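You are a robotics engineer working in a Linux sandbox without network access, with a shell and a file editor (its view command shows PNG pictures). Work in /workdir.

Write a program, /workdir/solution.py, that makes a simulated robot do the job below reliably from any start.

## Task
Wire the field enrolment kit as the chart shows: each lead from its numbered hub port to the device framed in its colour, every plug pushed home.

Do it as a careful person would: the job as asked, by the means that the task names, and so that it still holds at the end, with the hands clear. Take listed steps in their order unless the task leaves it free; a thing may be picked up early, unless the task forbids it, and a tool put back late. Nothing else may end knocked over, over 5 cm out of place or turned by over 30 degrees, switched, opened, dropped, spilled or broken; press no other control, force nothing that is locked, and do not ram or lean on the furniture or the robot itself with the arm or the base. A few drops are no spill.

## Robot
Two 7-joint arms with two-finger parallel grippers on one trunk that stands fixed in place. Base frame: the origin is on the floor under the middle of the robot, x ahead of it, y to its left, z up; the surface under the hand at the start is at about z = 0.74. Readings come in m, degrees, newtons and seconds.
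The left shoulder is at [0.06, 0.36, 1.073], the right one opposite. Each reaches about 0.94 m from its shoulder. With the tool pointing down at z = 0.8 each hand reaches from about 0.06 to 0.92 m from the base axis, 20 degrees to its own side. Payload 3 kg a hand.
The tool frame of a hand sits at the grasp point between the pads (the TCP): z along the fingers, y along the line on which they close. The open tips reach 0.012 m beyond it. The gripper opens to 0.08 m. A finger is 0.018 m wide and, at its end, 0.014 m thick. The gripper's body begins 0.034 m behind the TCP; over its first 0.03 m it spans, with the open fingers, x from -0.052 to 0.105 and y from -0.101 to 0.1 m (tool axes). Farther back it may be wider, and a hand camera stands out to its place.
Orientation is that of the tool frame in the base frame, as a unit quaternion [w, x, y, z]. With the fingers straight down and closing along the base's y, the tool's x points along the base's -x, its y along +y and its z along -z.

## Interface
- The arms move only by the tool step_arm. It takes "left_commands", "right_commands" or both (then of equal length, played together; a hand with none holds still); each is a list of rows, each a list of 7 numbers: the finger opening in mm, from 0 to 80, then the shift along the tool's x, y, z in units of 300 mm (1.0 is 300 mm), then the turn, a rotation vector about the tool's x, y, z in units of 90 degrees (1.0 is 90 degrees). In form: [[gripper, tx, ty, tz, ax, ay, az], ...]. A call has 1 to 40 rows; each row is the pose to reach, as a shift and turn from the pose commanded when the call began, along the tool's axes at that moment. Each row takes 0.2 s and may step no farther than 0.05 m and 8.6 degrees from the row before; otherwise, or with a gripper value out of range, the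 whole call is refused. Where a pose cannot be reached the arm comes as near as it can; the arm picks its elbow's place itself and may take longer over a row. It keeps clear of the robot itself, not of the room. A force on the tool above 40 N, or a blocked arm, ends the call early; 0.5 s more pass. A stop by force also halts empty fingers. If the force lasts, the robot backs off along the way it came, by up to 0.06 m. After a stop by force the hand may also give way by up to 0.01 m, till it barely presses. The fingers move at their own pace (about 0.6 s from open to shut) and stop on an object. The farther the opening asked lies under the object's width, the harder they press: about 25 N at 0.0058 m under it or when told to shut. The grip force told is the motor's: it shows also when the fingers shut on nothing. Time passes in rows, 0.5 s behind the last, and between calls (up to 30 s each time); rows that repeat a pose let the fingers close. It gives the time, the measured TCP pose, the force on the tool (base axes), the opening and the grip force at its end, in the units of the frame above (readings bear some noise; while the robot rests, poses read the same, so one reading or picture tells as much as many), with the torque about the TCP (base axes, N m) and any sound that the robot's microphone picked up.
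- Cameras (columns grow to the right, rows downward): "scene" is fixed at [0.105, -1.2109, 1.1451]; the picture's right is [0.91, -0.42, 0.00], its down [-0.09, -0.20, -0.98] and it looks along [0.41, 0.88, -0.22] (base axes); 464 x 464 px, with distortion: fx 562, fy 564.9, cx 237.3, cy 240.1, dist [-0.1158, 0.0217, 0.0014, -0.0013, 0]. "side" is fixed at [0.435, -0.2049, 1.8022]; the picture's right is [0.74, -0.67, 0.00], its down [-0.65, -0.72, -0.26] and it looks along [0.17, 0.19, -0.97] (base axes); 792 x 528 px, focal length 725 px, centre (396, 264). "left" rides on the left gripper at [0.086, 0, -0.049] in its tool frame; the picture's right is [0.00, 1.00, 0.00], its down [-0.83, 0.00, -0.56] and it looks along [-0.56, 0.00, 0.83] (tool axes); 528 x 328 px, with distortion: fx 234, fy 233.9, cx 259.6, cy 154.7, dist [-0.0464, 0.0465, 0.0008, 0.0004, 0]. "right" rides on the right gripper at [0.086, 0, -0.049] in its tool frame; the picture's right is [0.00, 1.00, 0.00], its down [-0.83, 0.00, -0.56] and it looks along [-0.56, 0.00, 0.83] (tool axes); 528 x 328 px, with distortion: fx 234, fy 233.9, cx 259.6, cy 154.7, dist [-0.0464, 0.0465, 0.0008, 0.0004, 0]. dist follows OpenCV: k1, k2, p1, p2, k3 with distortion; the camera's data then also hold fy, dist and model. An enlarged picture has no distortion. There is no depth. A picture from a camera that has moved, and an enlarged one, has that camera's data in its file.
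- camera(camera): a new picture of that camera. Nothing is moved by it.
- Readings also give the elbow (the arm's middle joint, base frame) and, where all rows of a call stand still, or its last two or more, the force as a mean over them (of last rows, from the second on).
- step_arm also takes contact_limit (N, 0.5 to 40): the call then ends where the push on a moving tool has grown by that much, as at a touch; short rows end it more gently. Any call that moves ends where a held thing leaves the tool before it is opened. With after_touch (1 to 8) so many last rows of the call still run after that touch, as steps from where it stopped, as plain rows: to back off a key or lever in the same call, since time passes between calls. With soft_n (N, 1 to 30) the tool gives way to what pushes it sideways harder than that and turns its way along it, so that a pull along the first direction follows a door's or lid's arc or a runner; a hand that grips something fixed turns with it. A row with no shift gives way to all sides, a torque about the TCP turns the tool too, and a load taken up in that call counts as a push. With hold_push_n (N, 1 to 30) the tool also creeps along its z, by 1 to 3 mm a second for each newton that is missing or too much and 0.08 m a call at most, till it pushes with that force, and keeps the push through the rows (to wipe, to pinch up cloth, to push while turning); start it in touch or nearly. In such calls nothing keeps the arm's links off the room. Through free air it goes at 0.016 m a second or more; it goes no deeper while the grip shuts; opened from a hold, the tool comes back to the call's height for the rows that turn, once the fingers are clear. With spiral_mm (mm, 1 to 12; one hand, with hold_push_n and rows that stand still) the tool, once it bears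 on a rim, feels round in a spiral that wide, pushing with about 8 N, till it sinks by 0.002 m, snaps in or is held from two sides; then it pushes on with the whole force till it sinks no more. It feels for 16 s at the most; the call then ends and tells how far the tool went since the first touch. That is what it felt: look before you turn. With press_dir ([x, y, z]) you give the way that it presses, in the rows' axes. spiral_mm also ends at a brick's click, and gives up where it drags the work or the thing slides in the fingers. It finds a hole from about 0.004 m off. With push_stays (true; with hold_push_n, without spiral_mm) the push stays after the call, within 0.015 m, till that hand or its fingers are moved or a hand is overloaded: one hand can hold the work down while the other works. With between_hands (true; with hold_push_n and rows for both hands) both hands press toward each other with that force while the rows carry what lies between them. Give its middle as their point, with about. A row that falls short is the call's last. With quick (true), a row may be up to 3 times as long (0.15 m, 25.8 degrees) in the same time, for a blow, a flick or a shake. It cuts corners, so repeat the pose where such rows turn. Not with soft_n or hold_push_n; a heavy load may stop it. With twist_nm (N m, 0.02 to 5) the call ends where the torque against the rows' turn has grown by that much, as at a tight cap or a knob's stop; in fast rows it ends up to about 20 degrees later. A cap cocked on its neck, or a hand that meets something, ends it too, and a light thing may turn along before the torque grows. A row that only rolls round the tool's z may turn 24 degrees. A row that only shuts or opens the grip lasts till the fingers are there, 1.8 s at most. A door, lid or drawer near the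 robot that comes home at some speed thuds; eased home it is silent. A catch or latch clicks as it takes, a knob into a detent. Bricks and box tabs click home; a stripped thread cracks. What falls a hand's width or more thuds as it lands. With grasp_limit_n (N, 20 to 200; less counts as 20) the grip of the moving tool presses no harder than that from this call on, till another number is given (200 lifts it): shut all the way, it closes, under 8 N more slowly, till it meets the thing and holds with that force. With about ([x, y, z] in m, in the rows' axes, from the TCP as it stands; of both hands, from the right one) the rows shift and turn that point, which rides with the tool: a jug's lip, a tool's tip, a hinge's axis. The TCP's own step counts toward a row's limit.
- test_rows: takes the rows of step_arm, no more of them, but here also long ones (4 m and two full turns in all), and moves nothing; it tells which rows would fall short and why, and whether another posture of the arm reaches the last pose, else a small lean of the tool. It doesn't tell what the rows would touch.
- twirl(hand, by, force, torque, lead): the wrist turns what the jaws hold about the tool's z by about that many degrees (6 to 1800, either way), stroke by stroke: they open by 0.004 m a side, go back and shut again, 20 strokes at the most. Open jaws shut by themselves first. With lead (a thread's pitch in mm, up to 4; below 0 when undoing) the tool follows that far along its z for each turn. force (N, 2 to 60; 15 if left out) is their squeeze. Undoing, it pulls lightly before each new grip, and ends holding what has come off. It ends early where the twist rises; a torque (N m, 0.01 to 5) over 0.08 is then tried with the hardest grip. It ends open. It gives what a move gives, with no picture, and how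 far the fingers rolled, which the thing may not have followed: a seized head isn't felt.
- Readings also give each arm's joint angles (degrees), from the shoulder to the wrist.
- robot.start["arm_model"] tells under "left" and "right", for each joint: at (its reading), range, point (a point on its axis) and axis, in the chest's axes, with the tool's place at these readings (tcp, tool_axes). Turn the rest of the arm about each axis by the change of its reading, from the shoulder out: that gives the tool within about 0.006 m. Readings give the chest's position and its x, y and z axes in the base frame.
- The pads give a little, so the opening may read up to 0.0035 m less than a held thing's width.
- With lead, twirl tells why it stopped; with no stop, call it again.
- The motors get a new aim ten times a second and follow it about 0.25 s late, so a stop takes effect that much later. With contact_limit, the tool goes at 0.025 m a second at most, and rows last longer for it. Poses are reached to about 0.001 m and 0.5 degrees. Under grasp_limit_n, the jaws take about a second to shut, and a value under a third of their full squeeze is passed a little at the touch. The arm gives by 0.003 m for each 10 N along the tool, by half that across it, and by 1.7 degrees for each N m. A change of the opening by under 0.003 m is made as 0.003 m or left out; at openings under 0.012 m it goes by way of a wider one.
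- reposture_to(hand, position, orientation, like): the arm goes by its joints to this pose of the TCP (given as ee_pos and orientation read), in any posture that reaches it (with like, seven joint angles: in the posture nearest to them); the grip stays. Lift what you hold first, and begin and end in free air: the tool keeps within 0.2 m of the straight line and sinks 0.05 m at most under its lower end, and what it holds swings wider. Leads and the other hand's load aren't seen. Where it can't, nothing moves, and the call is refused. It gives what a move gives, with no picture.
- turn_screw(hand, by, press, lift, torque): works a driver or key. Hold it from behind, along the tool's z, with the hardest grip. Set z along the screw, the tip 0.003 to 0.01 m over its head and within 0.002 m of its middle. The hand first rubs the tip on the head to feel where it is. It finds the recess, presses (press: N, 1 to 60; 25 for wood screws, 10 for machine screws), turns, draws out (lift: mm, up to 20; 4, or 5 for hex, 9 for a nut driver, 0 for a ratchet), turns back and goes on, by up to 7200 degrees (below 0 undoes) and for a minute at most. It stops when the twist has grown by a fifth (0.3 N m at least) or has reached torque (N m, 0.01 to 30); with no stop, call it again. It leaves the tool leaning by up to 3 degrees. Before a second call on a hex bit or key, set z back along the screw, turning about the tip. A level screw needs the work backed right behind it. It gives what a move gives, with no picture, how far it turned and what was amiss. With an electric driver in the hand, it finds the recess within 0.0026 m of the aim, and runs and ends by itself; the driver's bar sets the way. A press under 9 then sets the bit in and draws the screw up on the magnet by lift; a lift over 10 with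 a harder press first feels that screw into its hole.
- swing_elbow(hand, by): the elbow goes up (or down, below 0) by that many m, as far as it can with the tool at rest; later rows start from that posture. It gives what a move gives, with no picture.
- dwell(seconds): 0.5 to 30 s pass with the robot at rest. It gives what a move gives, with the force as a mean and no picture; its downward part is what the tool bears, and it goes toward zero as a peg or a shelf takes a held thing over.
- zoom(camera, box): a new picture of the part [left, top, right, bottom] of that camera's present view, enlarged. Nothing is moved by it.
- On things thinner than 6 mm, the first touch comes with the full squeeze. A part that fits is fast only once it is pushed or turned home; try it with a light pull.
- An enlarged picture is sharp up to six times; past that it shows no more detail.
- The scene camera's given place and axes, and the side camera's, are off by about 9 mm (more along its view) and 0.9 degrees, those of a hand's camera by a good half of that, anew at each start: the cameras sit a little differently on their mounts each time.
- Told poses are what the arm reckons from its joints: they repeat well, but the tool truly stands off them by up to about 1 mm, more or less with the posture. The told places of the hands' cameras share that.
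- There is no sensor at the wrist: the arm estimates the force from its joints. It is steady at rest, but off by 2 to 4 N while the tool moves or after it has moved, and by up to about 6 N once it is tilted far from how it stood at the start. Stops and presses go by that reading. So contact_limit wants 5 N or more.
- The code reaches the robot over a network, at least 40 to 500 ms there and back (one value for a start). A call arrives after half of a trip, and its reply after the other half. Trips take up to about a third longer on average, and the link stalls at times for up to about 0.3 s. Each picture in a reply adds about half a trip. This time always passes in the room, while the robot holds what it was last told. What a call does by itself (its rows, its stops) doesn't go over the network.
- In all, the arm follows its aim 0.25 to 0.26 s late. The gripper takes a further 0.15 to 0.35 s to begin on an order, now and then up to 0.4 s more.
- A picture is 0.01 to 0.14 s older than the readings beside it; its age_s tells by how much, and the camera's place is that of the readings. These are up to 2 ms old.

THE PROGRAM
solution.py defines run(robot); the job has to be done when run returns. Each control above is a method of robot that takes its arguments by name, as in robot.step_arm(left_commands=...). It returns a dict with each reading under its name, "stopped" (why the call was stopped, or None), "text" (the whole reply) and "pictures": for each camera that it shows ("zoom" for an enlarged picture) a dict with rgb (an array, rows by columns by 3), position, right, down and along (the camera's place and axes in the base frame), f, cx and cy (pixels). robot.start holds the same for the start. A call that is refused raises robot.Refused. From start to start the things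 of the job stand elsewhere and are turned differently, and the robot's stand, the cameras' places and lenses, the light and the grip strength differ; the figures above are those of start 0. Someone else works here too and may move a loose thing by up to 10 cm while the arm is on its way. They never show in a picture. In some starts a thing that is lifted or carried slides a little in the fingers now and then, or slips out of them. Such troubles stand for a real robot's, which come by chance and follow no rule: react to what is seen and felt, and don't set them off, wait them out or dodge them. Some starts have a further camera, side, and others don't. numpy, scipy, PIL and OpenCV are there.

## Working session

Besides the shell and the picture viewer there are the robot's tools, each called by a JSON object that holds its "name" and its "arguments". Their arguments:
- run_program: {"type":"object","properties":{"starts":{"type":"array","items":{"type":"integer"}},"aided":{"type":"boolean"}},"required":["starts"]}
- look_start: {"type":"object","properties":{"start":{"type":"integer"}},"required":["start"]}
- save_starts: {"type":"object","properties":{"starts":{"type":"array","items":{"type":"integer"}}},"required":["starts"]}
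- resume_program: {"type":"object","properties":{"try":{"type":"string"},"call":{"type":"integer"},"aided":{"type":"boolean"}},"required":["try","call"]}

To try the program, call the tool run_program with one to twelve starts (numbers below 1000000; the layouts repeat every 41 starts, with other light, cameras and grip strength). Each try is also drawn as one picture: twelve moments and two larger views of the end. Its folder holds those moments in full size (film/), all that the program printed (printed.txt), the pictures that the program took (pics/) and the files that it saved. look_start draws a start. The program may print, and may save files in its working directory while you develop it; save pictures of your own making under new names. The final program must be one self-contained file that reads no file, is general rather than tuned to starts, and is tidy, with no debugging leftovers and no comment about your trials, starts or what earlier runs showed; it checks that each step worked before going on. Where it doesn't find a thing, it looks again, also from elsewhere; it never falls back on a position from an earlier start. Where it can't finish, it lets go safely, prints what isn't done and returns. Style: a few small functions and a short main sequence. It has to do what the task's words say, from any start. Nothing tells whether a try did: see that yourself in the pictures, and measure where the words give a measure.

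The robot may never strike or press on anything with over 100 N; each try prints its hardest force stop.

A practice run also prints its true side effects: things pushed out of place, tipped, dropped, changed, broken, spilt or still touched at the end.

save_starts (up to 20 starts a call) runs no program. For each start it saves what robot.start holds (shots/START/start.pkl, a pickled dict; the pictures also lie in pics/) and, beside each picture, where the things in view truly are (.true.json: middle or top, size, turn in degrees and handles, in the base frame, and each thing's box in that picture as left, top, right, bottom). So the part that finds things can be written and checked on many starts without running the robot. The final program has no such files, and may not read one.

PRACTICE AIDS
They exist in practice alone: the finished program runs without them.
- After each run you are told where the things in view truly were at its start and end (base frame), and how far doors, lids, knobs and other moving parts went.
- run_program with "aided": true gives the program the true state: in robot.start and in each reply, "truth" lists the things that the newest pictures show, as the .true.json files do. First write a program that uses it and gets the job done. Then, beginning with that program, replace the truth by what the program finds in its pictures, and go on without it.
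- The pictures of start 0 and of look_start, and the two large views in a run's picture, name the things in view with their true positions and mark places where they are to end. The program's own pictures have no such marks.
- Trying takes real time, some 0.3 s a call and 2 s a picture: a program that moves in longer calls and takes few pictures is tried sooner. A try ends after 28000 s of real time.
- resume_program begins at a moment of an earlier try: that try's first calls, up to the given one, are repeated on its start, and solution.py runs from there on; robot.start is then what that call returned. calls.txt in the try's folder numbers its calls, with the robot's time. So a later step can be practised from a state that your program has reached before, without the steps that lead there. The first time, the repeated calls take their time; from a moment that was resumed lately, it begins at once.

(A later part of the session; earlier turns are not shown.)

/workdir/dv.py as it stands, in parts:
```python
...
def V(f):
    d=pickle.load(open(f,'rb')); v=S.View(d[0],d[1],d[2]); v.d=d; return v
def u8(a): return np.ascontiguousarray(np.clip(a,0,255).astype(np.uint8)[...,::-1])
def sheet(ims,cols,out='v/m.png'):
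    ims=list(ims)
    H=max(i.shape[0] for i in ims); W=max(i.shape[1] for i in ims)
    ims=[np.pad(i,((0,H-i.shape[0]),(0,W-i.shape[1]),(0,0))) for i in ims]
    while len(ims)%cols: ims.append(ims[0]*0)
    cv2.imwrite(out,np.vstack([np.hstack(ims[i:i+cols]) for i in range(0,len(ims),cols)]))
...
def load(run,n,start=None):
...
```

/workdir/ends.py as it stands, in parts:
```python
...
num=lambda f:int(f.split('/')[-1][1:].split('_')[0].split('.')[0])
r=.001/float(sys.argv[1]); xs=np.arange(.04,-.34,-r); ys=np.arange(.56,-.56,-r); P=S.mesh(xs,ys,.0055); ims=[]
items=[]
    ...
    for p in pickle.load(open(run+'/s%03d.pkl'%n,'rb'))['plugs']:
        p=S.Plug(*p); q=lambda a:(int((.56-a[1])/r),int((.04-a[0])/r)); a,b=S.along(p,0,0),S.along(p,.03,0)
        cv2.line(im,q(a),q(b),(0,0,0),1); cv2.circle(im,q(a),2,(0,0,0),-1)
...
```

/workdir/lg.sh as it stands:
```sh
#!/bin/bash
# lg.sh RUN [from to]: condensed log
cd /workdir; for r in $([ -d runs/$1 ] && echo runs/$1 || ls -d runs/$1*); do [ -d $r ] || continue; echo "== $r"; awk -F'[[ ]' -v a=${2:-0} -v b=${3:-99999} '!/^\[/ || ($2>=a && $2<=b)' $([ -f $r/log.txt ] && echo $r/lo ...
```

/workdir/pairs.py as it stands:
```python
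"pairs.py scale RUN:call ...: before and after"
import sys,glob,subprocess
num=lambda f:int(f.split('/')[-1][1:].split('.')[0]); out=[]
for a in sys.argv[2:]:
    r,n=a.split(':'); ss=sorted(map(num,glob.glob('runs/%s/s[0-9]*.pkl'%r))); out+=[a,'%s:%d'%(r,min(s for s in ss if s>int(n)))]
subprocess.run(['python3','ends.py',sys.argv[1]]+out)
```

View /workdir/v/m.png

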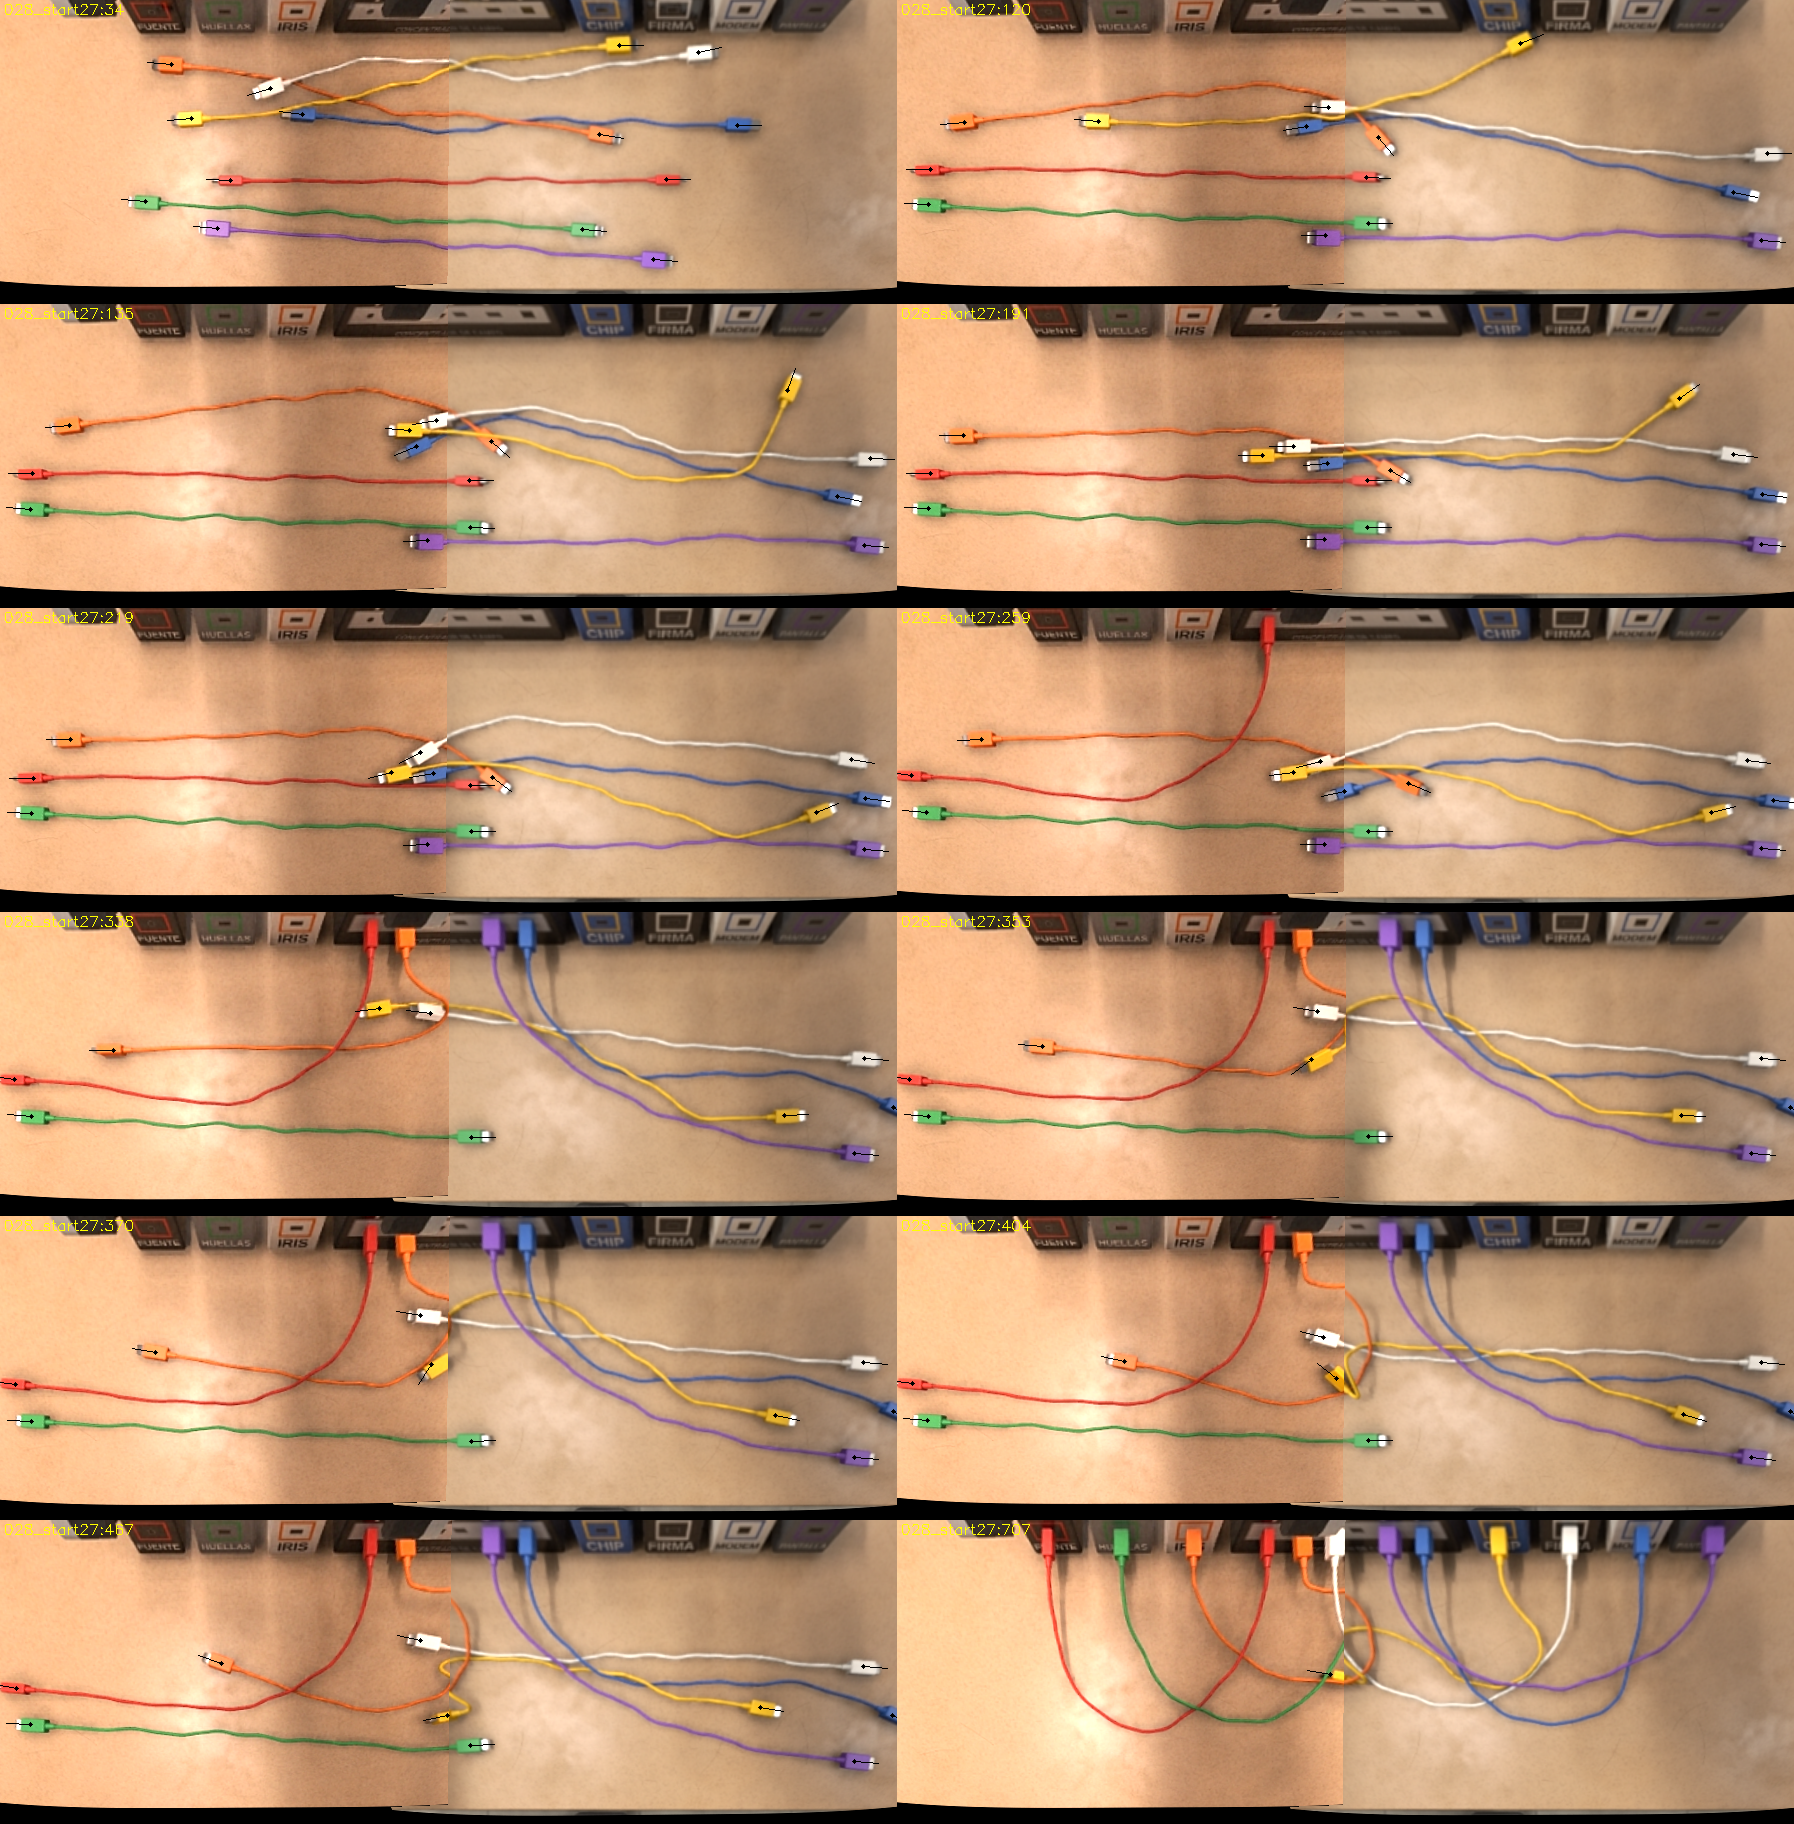

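```bash
cd /workdir && sed -i 's/np.arange(.56,-.56,-r)/np.arange(.62,-.66,-r)/; s/(.56-a\[1\])/(.62-a[1])/' ends.py && python3 pairs.py 0.72 028_start15:132 028_start15:224 028_start17:238 028_start19:209 028_start30:209 028_start32:281
```

```text
(no output)
```

View /workdir/v/m.png

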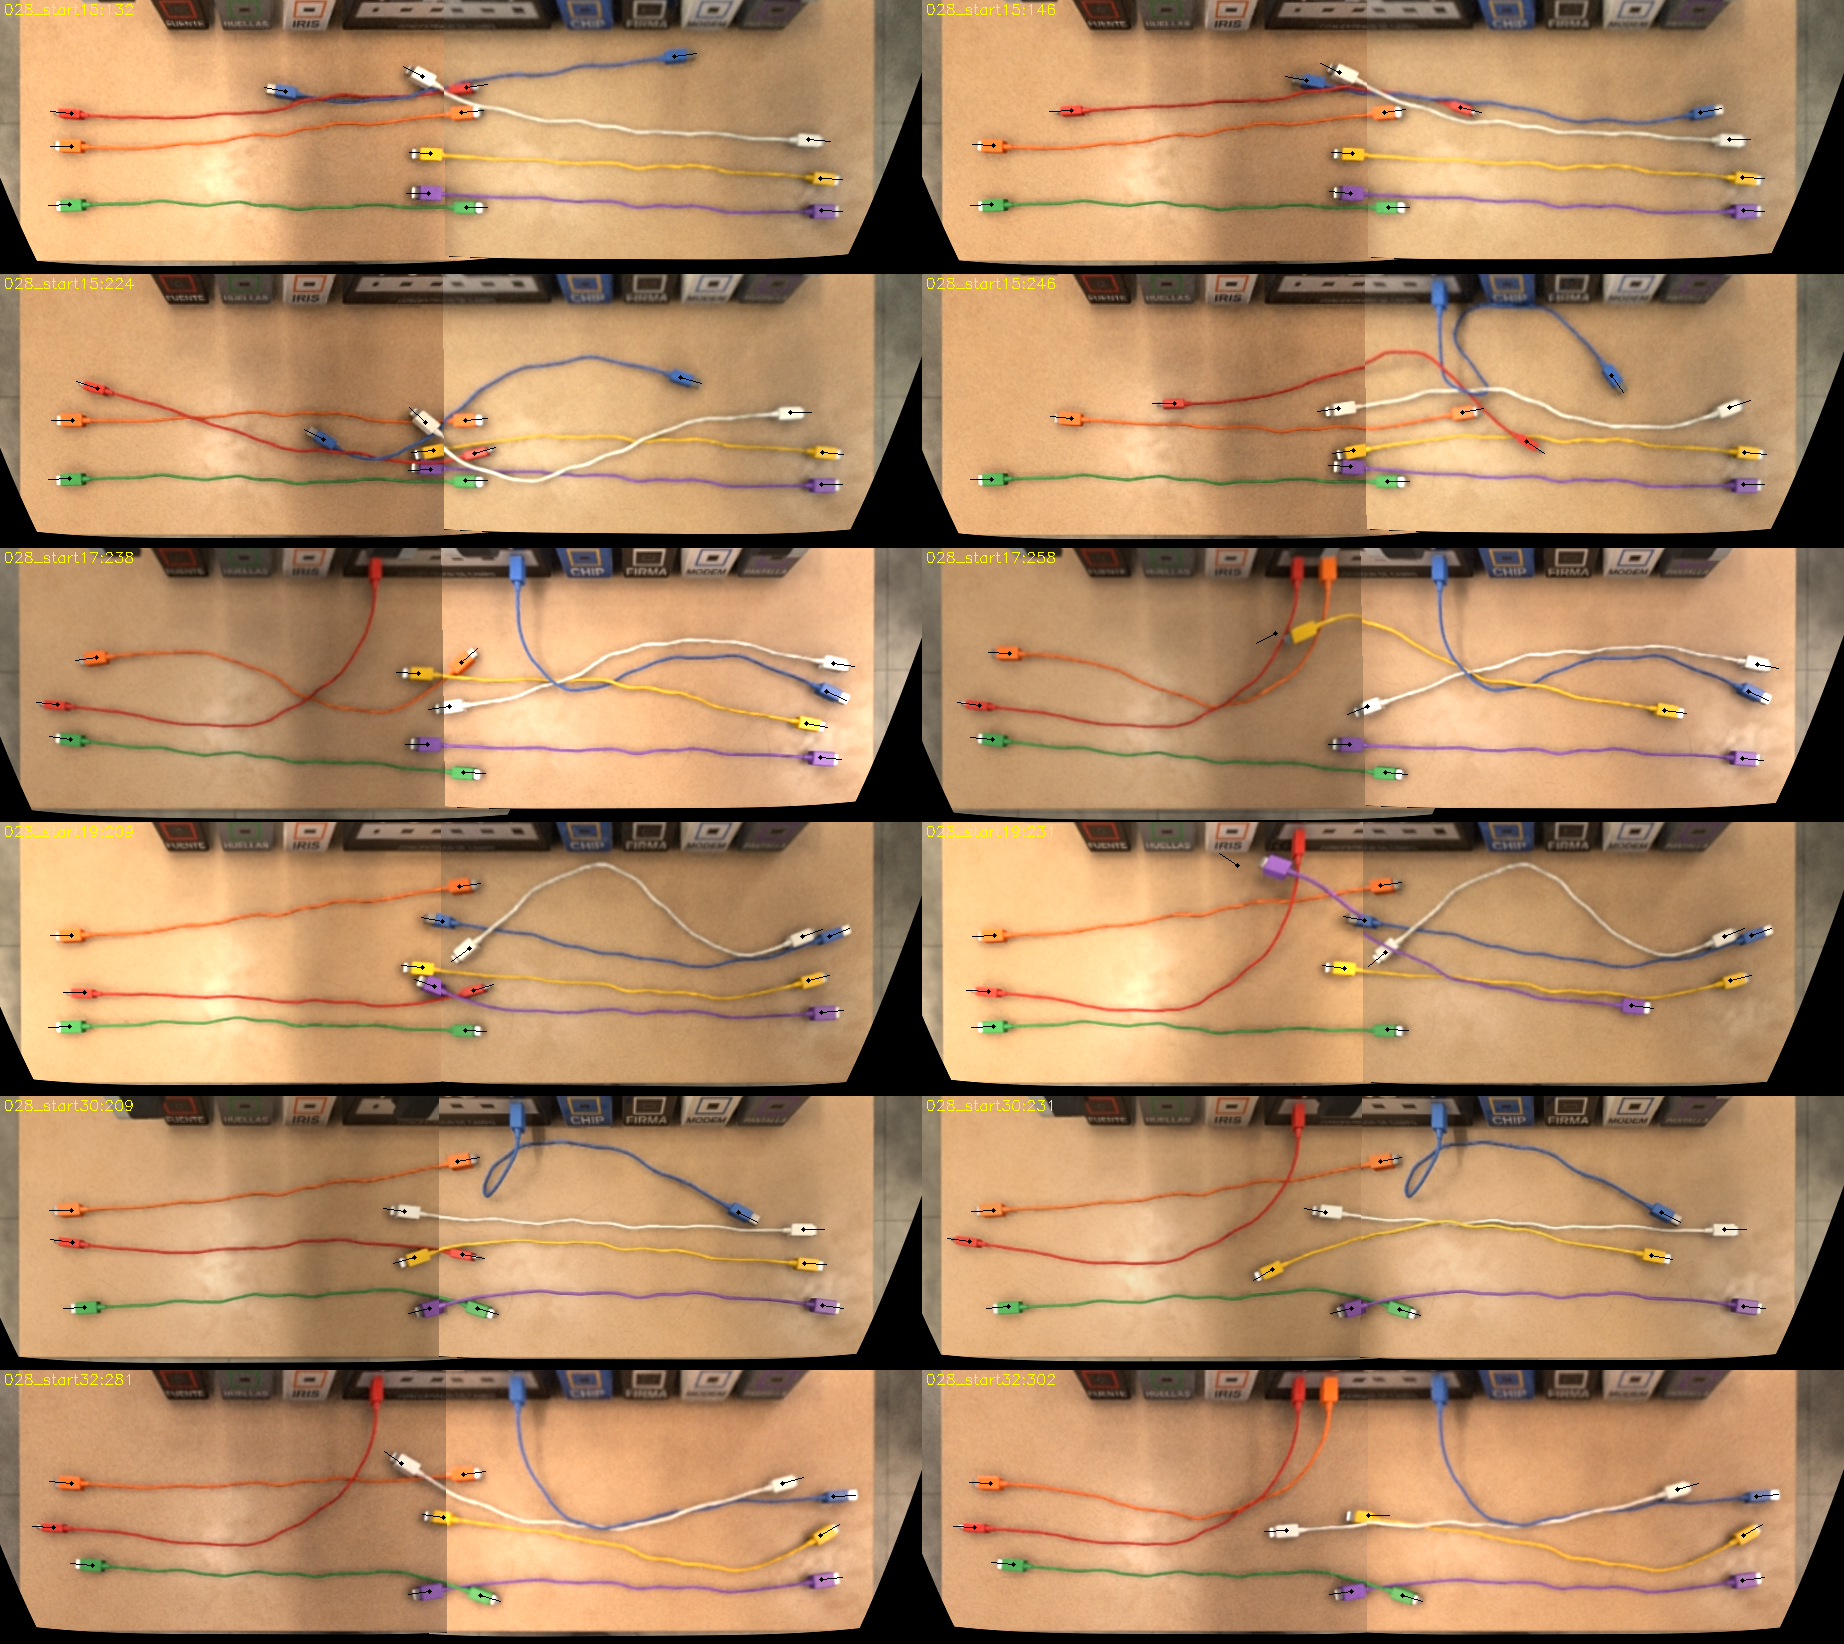

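```bash
cd /workdir && for r in 15 20 29 30; do python3 sm.py 028_start$r | grep -v "dev  .* IN$"; done; grep -h -B1 -A1 "passed its limit" runs/028_start29/log.txt runs/028_start20/log.txt | cut -c1-170
```

```text
== runs/028_start15 31 attempts; real 2566 s
   34 gre(-252 346 89) dev A l p14 b6 s0 op16.1 lay-244,520,92
   50 pur(-203 -293 -86) dev A r p28 b10 s0 op19.1 lay-253,-520,-90
   66 yel(-193 -373 -98) dev A r p14 b6 s0 op16.1 lay-208,-520,-97
   82 ora(-93 309 87) dev A l p25 b0 s-90 op28.7 lay-163,520,90
   96 whi(-53 -310 -91) dev A r p25 b0 s90 op28.6 lay-154,-520,-75
   112 red(-34 145 85) dev A l p25 b0 s-90 op28.6 lay-118,520,86 reach
   132 blu(-38 -317 -82) dev A r p25 b0 s90 op28.6 lay-118,-461,-75
   146 blu(-117 -462 -78) dev A r p14 b6 s0 op14.2 lay-118,-431,-75
   162 blu(-120 -448 -70) dev A r p14 b10 s0 op14.2 lay-118,-416,-95
   176 red(-114 411 91) dev A l p14 b6 s0 op11.0 lay-118,520,93
   190 blu(-84 189 80) hub  l p30 b0 s-25 op14.0 lay-172,178,77
   204 red(-112 -9 -60) hub  l p14 b0 s42 op11.0 lay-199,-45,-99
   224 blu(-190 170 61) hub  r p14 b6 s0 op14.2 h1.0/13 IN
   246 ora(-161 412 85) dev A l p14 b10 s0 op16.1 lay-163,520,88
   260 red(-140 270 91) dev A l p23 b7 s0 op11.0 lay-118,520,90
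   274 red(-109 -17 -91) hub  l p14 b6 s0 op11.2 h4.5/-2 IN
   298 pur(-228 25 85) hub  r p25 b0 s-90 op28.6 lay-208,-59,75
   328 pur(-207 -60 76) hub  r p14 b6 s0 op19.0 h-0.7/-1 IN
   350 whi(-140 61 108) hub  r p14 b6 s0 op16.0 h-0.2/0 IN
   374 ora(-158 -25 -87) hub  l p14 b6 s0 op16.1 h1.3/0 IN
   395 yel(-205 20 100) hub  r p14 b6 s0 op16.0 h-0.5/0 IN
   417 gre(-248 -27 -92) hub  l p14 b6 s0 op16.0 h0.3/-1 IN
   503 gre(-263 382 77) dev  l p14 b10 s0 op16.1 reach FAIL lay-226,401,74
   540 blu(-90 -357 -64) dev  r p25 b0 s90 op28.6 lay-118,-371,-66
== runs/028_start20 28 attempts; real 2403 s
   32 gre(-260 288 88) dev A r p14 b6 s0 op16.1 lay-262,520,85
   48 pur(-230 -352 -89) dev A r p28 b10 s0 op19.1 lay-217,-520,-92
   64 red(-164 357 87) dev A l p14 b6 s0 op11.1 lay-163,520,86
   80 yel(-148 -255 -90) dev A r p14 b0 s90 FORCE op28.8 lay-172,-520,-89
   94 ora(-97 280 90) dev A l p20 b0 s-90 op28.6 lay-118,520,89
   110 blu(-81 -357 -86) dev A r p20 b0 s90 op28.6 lay-127,-520,-89
   126 whi(-40 -367 -86) dev A r p25 b0 s90 op28.6 lay-145,-461,-88
   140 whi(-144 -463 -85) dev A r p14 b60 s180 op2.9 lay-262,-520,-91
   156 red(-182 -26 -89) hub  l p14 b6 s0 op11.1 h0.0/0 IN
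   178 whi(-74 -11 69) hub A r p14 b96 s-145 MISS1.6
   191 ora(-113 -24 -88) hub A l p25 b0 s90 op28.6 lay-190,-30,-88
   211 blu(-90 23 83) hub  l p25 b0 s-90 op28.6 lay-127,-45,90
   240 blu(-127 -45 89) hub  r p14 b6 s0 op14.1 h0.3/-1 IN
   276 ora(-190 -28 -87) hub  l p14 b6 s0 op16.1 h-0.5/0 IN
   313 pur(-226 26 90) hub  r p14 b6 s0 op19.1 h0.0/-1 IN
   349 yel(-146 17 89) hub  r p14 b6 s0 op16.1 h0.0/1 IN
   385 whi(-77 -9 77) hub  l p25 b0 s-90 op28.6 lay-118,0,80
   400 whi(-116 2 82) hub  r p25 b0 s-90 op28.6 lay-136,-30,80
   415 whi(-135 -26 83) hub  r p14 b6 s0 op16.1 h0.0/0 IN
   441 gre(-283 -26 -93) hub  l p14 b6 s0 op16.1 h-0.7/2 IN
   605 pur(-229 -457 -68) dev  r p25 b0 s90 op28.6 lay-226,-520,-100
== runs/028_start29 35 attempts; real 2842 s
   34 gre(-239 354 109) dev A l p14 b6 s0 op16.1 lay-235,520,100
   48 pur(-209 -342 -80) dev A r p28 b10 s0 op18.9 lay-253,-520,-83
   64 red(-185 272 88) dev A l p14 b6 s0 op11.0 lay-181,520,88
   80 ora(-109 277 88) dev A l p14 b10 s0 op16.1 lay-118,520,92
   94 yel(-54 -379 -93) dev A r p25 b0 s90 op28.6 lay-199,-520,-90
   108 blu(-33 -191 -93) dev A r p25 b0 s90 op28.6 lay-154,-520,-93
   122 whi(-16 -268 -84) dev A r p25 b0 s90 op28.6 lay-118,-475,-75
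   138 whi(-65 67 78) hub A r p25 b0 s-90 op28.6 lay-154,30,81
   154 red(-186 -25 -90) hub  l p14 b6 s0 op11.0 h-0.2/0 IN
   174 blu(-39 9 63) hub  r p32 b0 s-90 op28.6 lay-190,-15,63
   189 blu(-193 0 85) hub  r p14 b6 s0 op14.1 h0.3/0 IN
   211 ora(-113 -26 -90) hub  l p14 b6 s0 op16.1 h-0.2/0 IN
   232 pur(-260 24 97) hub  r p14 b6 s0 op18.9 h0.3/2 IN
   255 gre(-231 434 95) dev A l p14 b10 s0 op16.1 lay-226,520,96
   271 yel(-25 -4 69) hub  r p30 b96 s-35 MISS-
   281 yel(-26 -5 69) hub  l p30 b96 s-35 MISS-
   292 yel(-26 -6 69) hub  r p30 b96 s-35 MISS-
   302 yel(-26 -6 69) hub  l p30 b96 s-35 op2.2 lay-118,0,65 POP
   321 pur(-64 -64 21) hub  l p14 b6 s0 op21.3 lay-118,-15,75
   337 pur(-118 -25 81) hub  r p14 b6 s0 op19.4 h-0.2/1 h-0.2/0 FAIL lay-190,-15,73
   374 pur(-191 -19 72) hub  r p14 b10 s0 op20.0 h-1.0/7 h3.5/40 FAIL lay-190,-45,69
   398 pur(-186 -34 61) hub  l p14 b6 s0 op20.0 h0.0/2 h0.0/0 FORCE FORCE FORCE FORCE reach FAIL lay-118,-30,53
   436 pur(-121 -36 59) hub  r p14 b6 s0 op19.8 h0.0/3 h-0.2/0 FAIL lay-190,-15,46
   470 yel(-25 -5 74) hub  r p32 b0 s-90 op28.6 lay-118,0,71
   486 yel(-117 2 83) hub  r p14 b6 s0 op16.1 h0.3/0 IN
   507 whi(-156 48 90) hub  r p14 b6 s0 op16.1 h-1.0/1 IN
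   530 gre(-252 -25 -97) hub  l p14 b6 s0 op16.1 h0.0/0 IN
   695 pur(-194 -21 64) hub  r p23 b7 s0 op19.4 h3.5/-7 IN
== runs/028_start30 29 attempts; real 2079 s
   34 gre(-260 188 94) dev A l p14 b6 s0 op15.9 lay-253,520,96
   48 pur(-221 -201 -102) dev A r p14 b6 s0 op19.1 lay-253,-520,-100
   62 yel(-150 -178 -112) dev A r p25 b0 s90 op28.7 lay-199,-520,-100
   76 red(-109 373 80) dev A l p14 b6 s0 op11.0 lay-163,520,83
   90 whi(-56 -255 -76) dev A r p25 b0 s90 op28.7 lay-145,-520,-77
   104 ora(-27 196 88) dev A l p25 b0 s-90 op28.7 lay-118,520,90
   118 blu(-15 -343 -81) dev A r p25 b0 s90 op28.7 lay-118,-431,-81
   132 blu(-118 -431 -82) dev A r p14 b6 s0 op13.9 lay-163,-431,-83
   146 blu(-165 -433 -89) dev A r p14 b10 s0 op13.9 lay-118,-446,-90
   160 ora(-114 454 97) dev A l p14 b10 s0 op15.9 lay-118,520,99
   174 blu(-140 110 104) hub  r p14 b6 s0 op14.2 h1.5/-4 IN
   195 ora(-111 431 90) dev A l p23 b7 s0 op15.9 lay-118,520,94
   209 red(-180 -23 -100) hub  l p14 b6 s0 op11.0 h0.8/10 IN
   231 yel(-181 -393 -100) dev A r p14 b6 s0 op15.9 lay-199,-520,-100
   245 ora(-51 -18 -78) hub  l p25 b0 s90 op28.7 lay-154,-30,-76
   263 pur(-255 23 103) hub  r p14 b6 s0 op19.1 h0.8/-2 IN
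   284 whi(-121 62 82) hub  r p14 b10 s0 op15.9 h-0.2/0 IN
   306 ora(-154 -30 -79) hub  l p14 b6 s0 op16.2 h0.3/-1 IN
   329 yel(-190 24 94) hub  r p14 b6 s0 op16.2 h0.3/-1 IN
   350 gre(-255 -45 -104) hub  l p14 b6 s0 op15.9 h-0.5/0 IN
   414 whi(-149 -429 -85) dev  r p25 b0 s90 op28.7 lay-181,-431,-84
   508 pur(-256 -453 -83) dev  r p28 b10 s0 op19.1 h0.8/0 reach h-0.5/1 FAIL lay-226,-505,-80
[421 t=967 r=1719]      l to (-14.6) at (-23.0 -76.4 52.5 -0.3 10.7 1.4) F [-30.   7.   6.] op 20.0 
[422 t=968 r=1721]       > stopped in row 2 (left hand): the force on the tool passed its limit at 41 N (the readings are from after the stop); the commanded pose is now 
[422 t=968 r=1721]      l to (-13.6) at (-22.9 -76.5 52.6 -0.2 10.7 1.5) F [-4. -1.  1.] op 20.0 STOP
[423 t=970 r=1725]       > stopped in row 4 (left hand): the force on the tool passed its limit at 42 N (the readings are from after the stop); the commanded pose is now 
[423 t=970 r=1725]      l to (-12.9) at (-20.8 -76.4 52.8 0.4 10.1 1.6) F [-1.  4.  2.] op 20.0 STOP
[424 t=971 r=1729]       > stopped in row 4 (left hand): the force on the tool passed its limit at 49 N (the readings are from after the stop); the commanded pose is now 
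[424 t=971 r=1729]      l to (-10.5) at (-19.2 -76.5 53.2 0.9 9.4 1.5) F [ 1. -2. -2.] op 20.0 STOP
[425 t=973 r=1734]       > stopped in row 4 (left hand): the force on the tool passed its limit at 48 N (the readings are from after the stop); the commanded pose is now 
[425 t=973 r=1734]      l to (-8.6) at (-18.0 -76.8 53.8 1.3 8.3 2.0) F [-4.  2.  2.] op 20.0 STOP
--
[82 t=205 r=302] pick r (-156.0 -257.1 20.2 1.0 14.0 0.0) b0 s90 c1.00
[85 t=212 r=309]       > stopped in row 4 (right hand): the force on the tool passed its limit at 40 N (the readings are from after the stop); the commanded pose is now t
[85 t=212 r=309]      r to (-156.0 -257.1 20.2 1.0 14.0 0.0) at (-155.9 -257.9 21.1 1.1 14.0 -0.0) F [-1. -1.  1.] op 36.7 STOP
```

```bash
cd /workdir && W=150 ./lg.sh 028_start29 337 362 | grep -v "contact\|touch" | head -40; W=170 ./lg.sh 028_start15 503 522 | head -20; python3 - <<'P'
from dv import *
num=lambda f:int(f.split('/')[-1][1:].split('_')[0])
fs=[f for f in sorted(glob.glob('runs/028_start29/p*_regauge.pkl'),key=num) if 232<num(f)<470 or num(f)>695]
ims=[]
for f in fs:
    im=cv2.resize(u8(V(f).rgb),None,fx=.6,fy=.6); cv2.putText(im,str(num(f)),(3,14),0,.5,(0,255,255),1); ims.append(im)
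print(ims[0].shape); sheet(ims,4)
P
```

```text
== runs/028_start29
[337 1394] survey -> 11: whi(-155 44 95 0.90) pur(-118 -25 81 0.92) pur(-256 -528 -92 0.98)
[337 1394] work_order -> pur yel whi gre
[337 1394] handle pur(-118 -25 81 0.92) hub r (-118.8 -31 14.8 81 14 0) b6 s0 c0.07 
[340 1402] look_closely -> pur(-120 -18 73 0.95)
[340 1402] pick r (-121.7 -23.8 14.8 73 14 0) b6 s0 c0.07
[343 1408] r to (-121.7 -23.8 14.8 73 14 0) at (-121.4 -23.7 17.3 72.7 13.7 0) F [1. 1. 1.] op 25.1 STOP
[344 1412] r to (-121.4 -23.7 17.3) at (-121.5 -23.7 17.4 72.8 14.3 0) F [-1. 2. 2.] op 19.4 
[344 1412] pick -> ok
[344 1412] plug_in ('purple', 'hub')
[346 1424] see_held -> lift -0.2 tilt 1
[348 1437] r to (-21 -76 51.1 0 14.3 0) at (-25.8 -76 50.9 -0.2 14.1 0.1) F [-1. 3. -1.] op 19.1 STOP
[349 1439] r to (-21) at (-25.6 -75.9 51.2 0 13.7 0) F [-17. -0. 3.] op 19.1 
[350 1440] r to (-19.5) at (-25.6 -75.9 51.2 0 13.6 0) F [-21. -1. 4.] op 19.1 
[351 1442] r to (-18.3) at (-25.5 -75.8 51.3 -0 13.4 -0.1) F [-25. -2. 5.] op 19.1 
[352 1444] r to (-17) at (-25.5 -75.9 51.4 0.1 13.3 -0) F [-27. -2. 6.] op 19.1 
[353 1446] r to (-16.1) at (-25.5 -75.8 51.4 -0 13.2 -0.1) F [-31. -3. 7.] op 19.1 
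[354 1447] r to (-15.5) at (-25.4 -75.8 51.4 -0 13.2 -0.1) F [-31. -3. 7.] op 19.1 
[356 1454] see_held -> lift -0.2 tilt 0
[358 1466] r to (-21 -76 51.3 0 14.3 0) at (-25.3 -76.1 50.9 -0.1 14.4 0.2) F [-1. 2. -1.] op 19.1 STOP
[359 1491] > stopped in row 10 (right hand): it sank and bears again, or is held from two sides; the commanded pose is now the measured one
[359 1491] r to (-25.3 -76.1 50.9) at (-22.5 -76.6 55.4 0.3 11.6 0.2) F [-3. 1. -2.] op 19.1 STOP
[360 1494] r to (-17.7) at (-22.3 -76.5 55.5 0.3 11.1 0.2) F [-17. -2. 4.] op 19.1 
[361 1496] r to (-16.2) at (-22.3 -76.4 55.6 0.1 10.9 0.1) F [-21. -3. 5.] op 19.1 
[362 1498] r to (-15) at (-22.2 -76.4 55.6 0.1 10.8 0.1) F [-25. -3. 6.] op 19.1 
== runs/028_start15
[503 2088] survey -> 4: 
[503 2088] work_order -> 
[503 2088] handle gre(-263 382 77 0.99) device l (-265.6 372.3 14.8 77 14 0) b10 s0 c0.09 
[505 2093] look_closely -> gre(-264 382 74 1.00)
[505 2094] pick l (-266.4 372.4 14.8 74 14 0) b10 s0 c0.10
[508 2098] l to (-266.4 372.4 14.8 74 14 0) at (-266.2 371.7 14.8 74 14.1 0) F [-1. -1. -0.] op 21.5 
[509 2101] l to (-266.3 372.1 14.8) at (-266.2 371.8 14.9 74 14.1 0) F [-1. -1. 0.] op 16.1 
[509 2101] pick -> ok
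[509 2101] plug_in ('green', 'device')
[510 2119] > left hand out of reach, approached as far as the arm can: row 15 (row 15: joint 6, 7 at its end (1 is at the shoulder); short by 0.013 m and 1 degre
[510 2119] plug_in -> False
[510 2119] lay_down gre(-264 382 74 1.00)
[510 2119] free_spot -> ('gre(-226 401 74 0.00)', False)
[511 2132] > left hand out of reach, approached as far as the arm can: row 6 (row 6: joint 6, 7 at its end (1 is at the shoulder); short by 0.008 m and 4 degrees
[511 2132] l to (-228.8 391.5 44.9 74 14.1 0) at (-118.8 307.8 44.1 18.4 14.9 -0.6) F [ 1. -1. -0.] op 16.1 
[512 2142] l to (-118.8 307.8 14.9) at (-119.1 307.9 18.1 18.4 14.9 -0.6) F [-0. -1. 3.] op 16.1 STOP
[518 2166] unwind left J[-164,-16,162,153,-17,-3,36] J[0,-22,0,142,0,61,0]
[520 2169] survey -> 4: gre(-108 314 22 0.93)
[520 2170] work_order -> 
(197, 317, 3)
```

View /workdir/v/m.png

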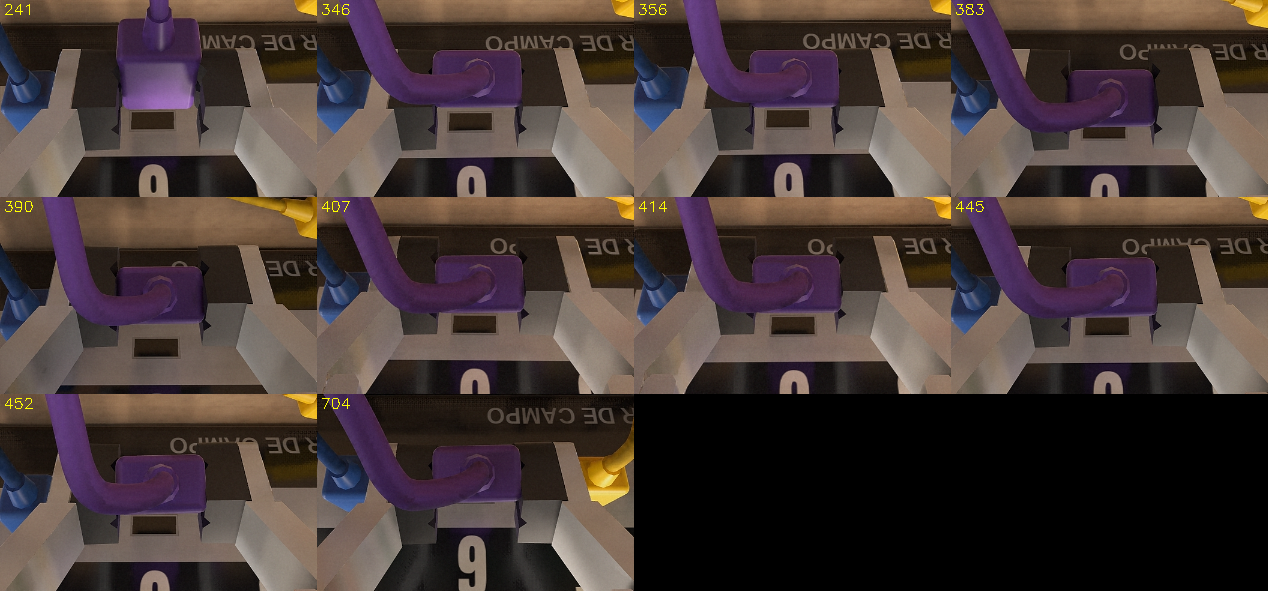

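```bash
cd /workdir && cat t_held2.py; cat t_held3.py; python3 - <<'P'
import pickle
for f in ('held.pkl','held0.pkl'):
    d=pickle.load(open(f,'rb')); print(f,type(d),len(d)); x=d[0] if isinstance(d,list) else next(iter(d.items())); print(str(x)[:400])
P
```

```text
"see_held against truth and outcome"
from dv import *
from solution import *
import sys,re
rows=[]
for f in sorted(sum([glob.glob('runs/%s*/p*_regauge.pkl'%r) for r in sys.argv[1:]],[])):
    v=V(f); pose=v.d[4]; socket,gp,back,y=v.d[6][:4]; kind=KINDS[socket[0]]; rise=gp[2]-kind.height/2
    pivot = pose[:3] + 0.008 * tool_axes(*pose[3:])[:, 2]; middle=pose[:3]+[back,0,-rise]
    r=see_held(v,pivot,middle,kind)
    n=int(f.split('/')[-1][1:].split('_')[0]); out=None; first=True; seen=False
    for l in open(f.rsplit('/',1)[0]+'/log.txt'):
        m=re.match(r'\[(\d+) ',l)
        if not m: continue
        k=int(m[1])
        if k<n:
            if 'plug_in (' in l: first=True
            if 'see_held' in l: first=False
        if k>n:
            if 'snap' in l: out=1;break
            if 'see_held' in l or 'plug_in ->' in l: out=0;break
    t=[t for t in tk(v) if t[0]==socket[0] and np.linalg.norm(t[1]-pose[:3])<.03]
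    tr=((t[0][1][0]-pose[0]-back)*1e3,(t[0][1][2]+v.d[1][2]-.74-pose[2]+rise)*1e3,t[0][3],t[0][2]) if t else (np.nan,)*4
    rows.append((f[5:],socket,first,out,pose[4],r[0]*1e3,r[1],*tr))
pickle.dump(rows,open('held.pkl','wb'))
for r in rows:
    if not r[3] or abs(r[6])>3: print('%-34s %-6s %-6s %d ok=%s p%.0f lift %.1f tilt %.0f | dx %.1f dz %.1f tilt %.0f yaw %.0f'%(r[0][:-12],*r[1],*r[2:]))
print(len(rows))
from dv import *
from solution import *
import sys
rows=pickle.load(open('held.pkl','rb'))
sel=[r for r in rows if r[4]>20 and r[2]]
print(len(sel),[(r[1][0][:3],round(r[4]),round(r[6]),round(r[9]-90) if r[9]==r[9] else None) for r in sel])
ims=[]
for r in [r for r in sel if r[6]<-7 and abs(r[9]-90)<3][:6]+[r for r in sel if abs(r[6])<3][:4]:
    v=V('runs/'+r[0]); pose=v.d[4]; socket,gp,back,y=v.d[6][:4]; kind=KINDS[socket[0]]; rise=gp[2]-kind.height/2
    im=u8(v.rgb); pivot = pose[:3] + 0.008 * tool_axes(*pose[3:])[:, 2]; middle=pose[:3]+[back,0,-rise]
    for (l,t,c) in ((r[5]/1e3,r[6],(255,255,0)),(0,0,(0,255,0))):
      for fw,up in ((1,1),(-1,1),(-1,-1)):
        q=[v.project(pivot+[0,0,l]+turn('y',-t)@(middle-pivot+[fw*(HALF_BODY-.0008),s*kind.width/2,up*(kind.height/2-.0003)])) for s in ((-1,-.5) if c[0] else (.5,1))]
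        cv2.line(im,tuple(q[0].round().astype(int).tolist()),tuple(q[1].round().astype(int).tolist()),c,1)
    im=np.ascontiguousarray(im[::-1,::-1][:,114:414]); cv2.putText(im,r[0][:16]+' p%.0f t%.0f'%(r[4],r[6]),(3,14),0,.5,(0,255,255),1); ims.append(im)
sheet(ims,5)
held.pkl <class 'list'> 378
('024_start1/p083_regauge.pkl', ('blue', 'hub'), True, 1, np.float64(24.125515474165166), np.float64(-0.24999999999999414), np.float64(-1.0), nan, nan, nan, nan)
held0.pkl <class 'list'> 378
('024_start1/p083_regauge.pkl', ('blue', 'hub'), True, 1, np.float64(24.125515474165166), np.float64(-0.24999999999999414), np.float64(-1.0), nan, nan, nan, nan)
```

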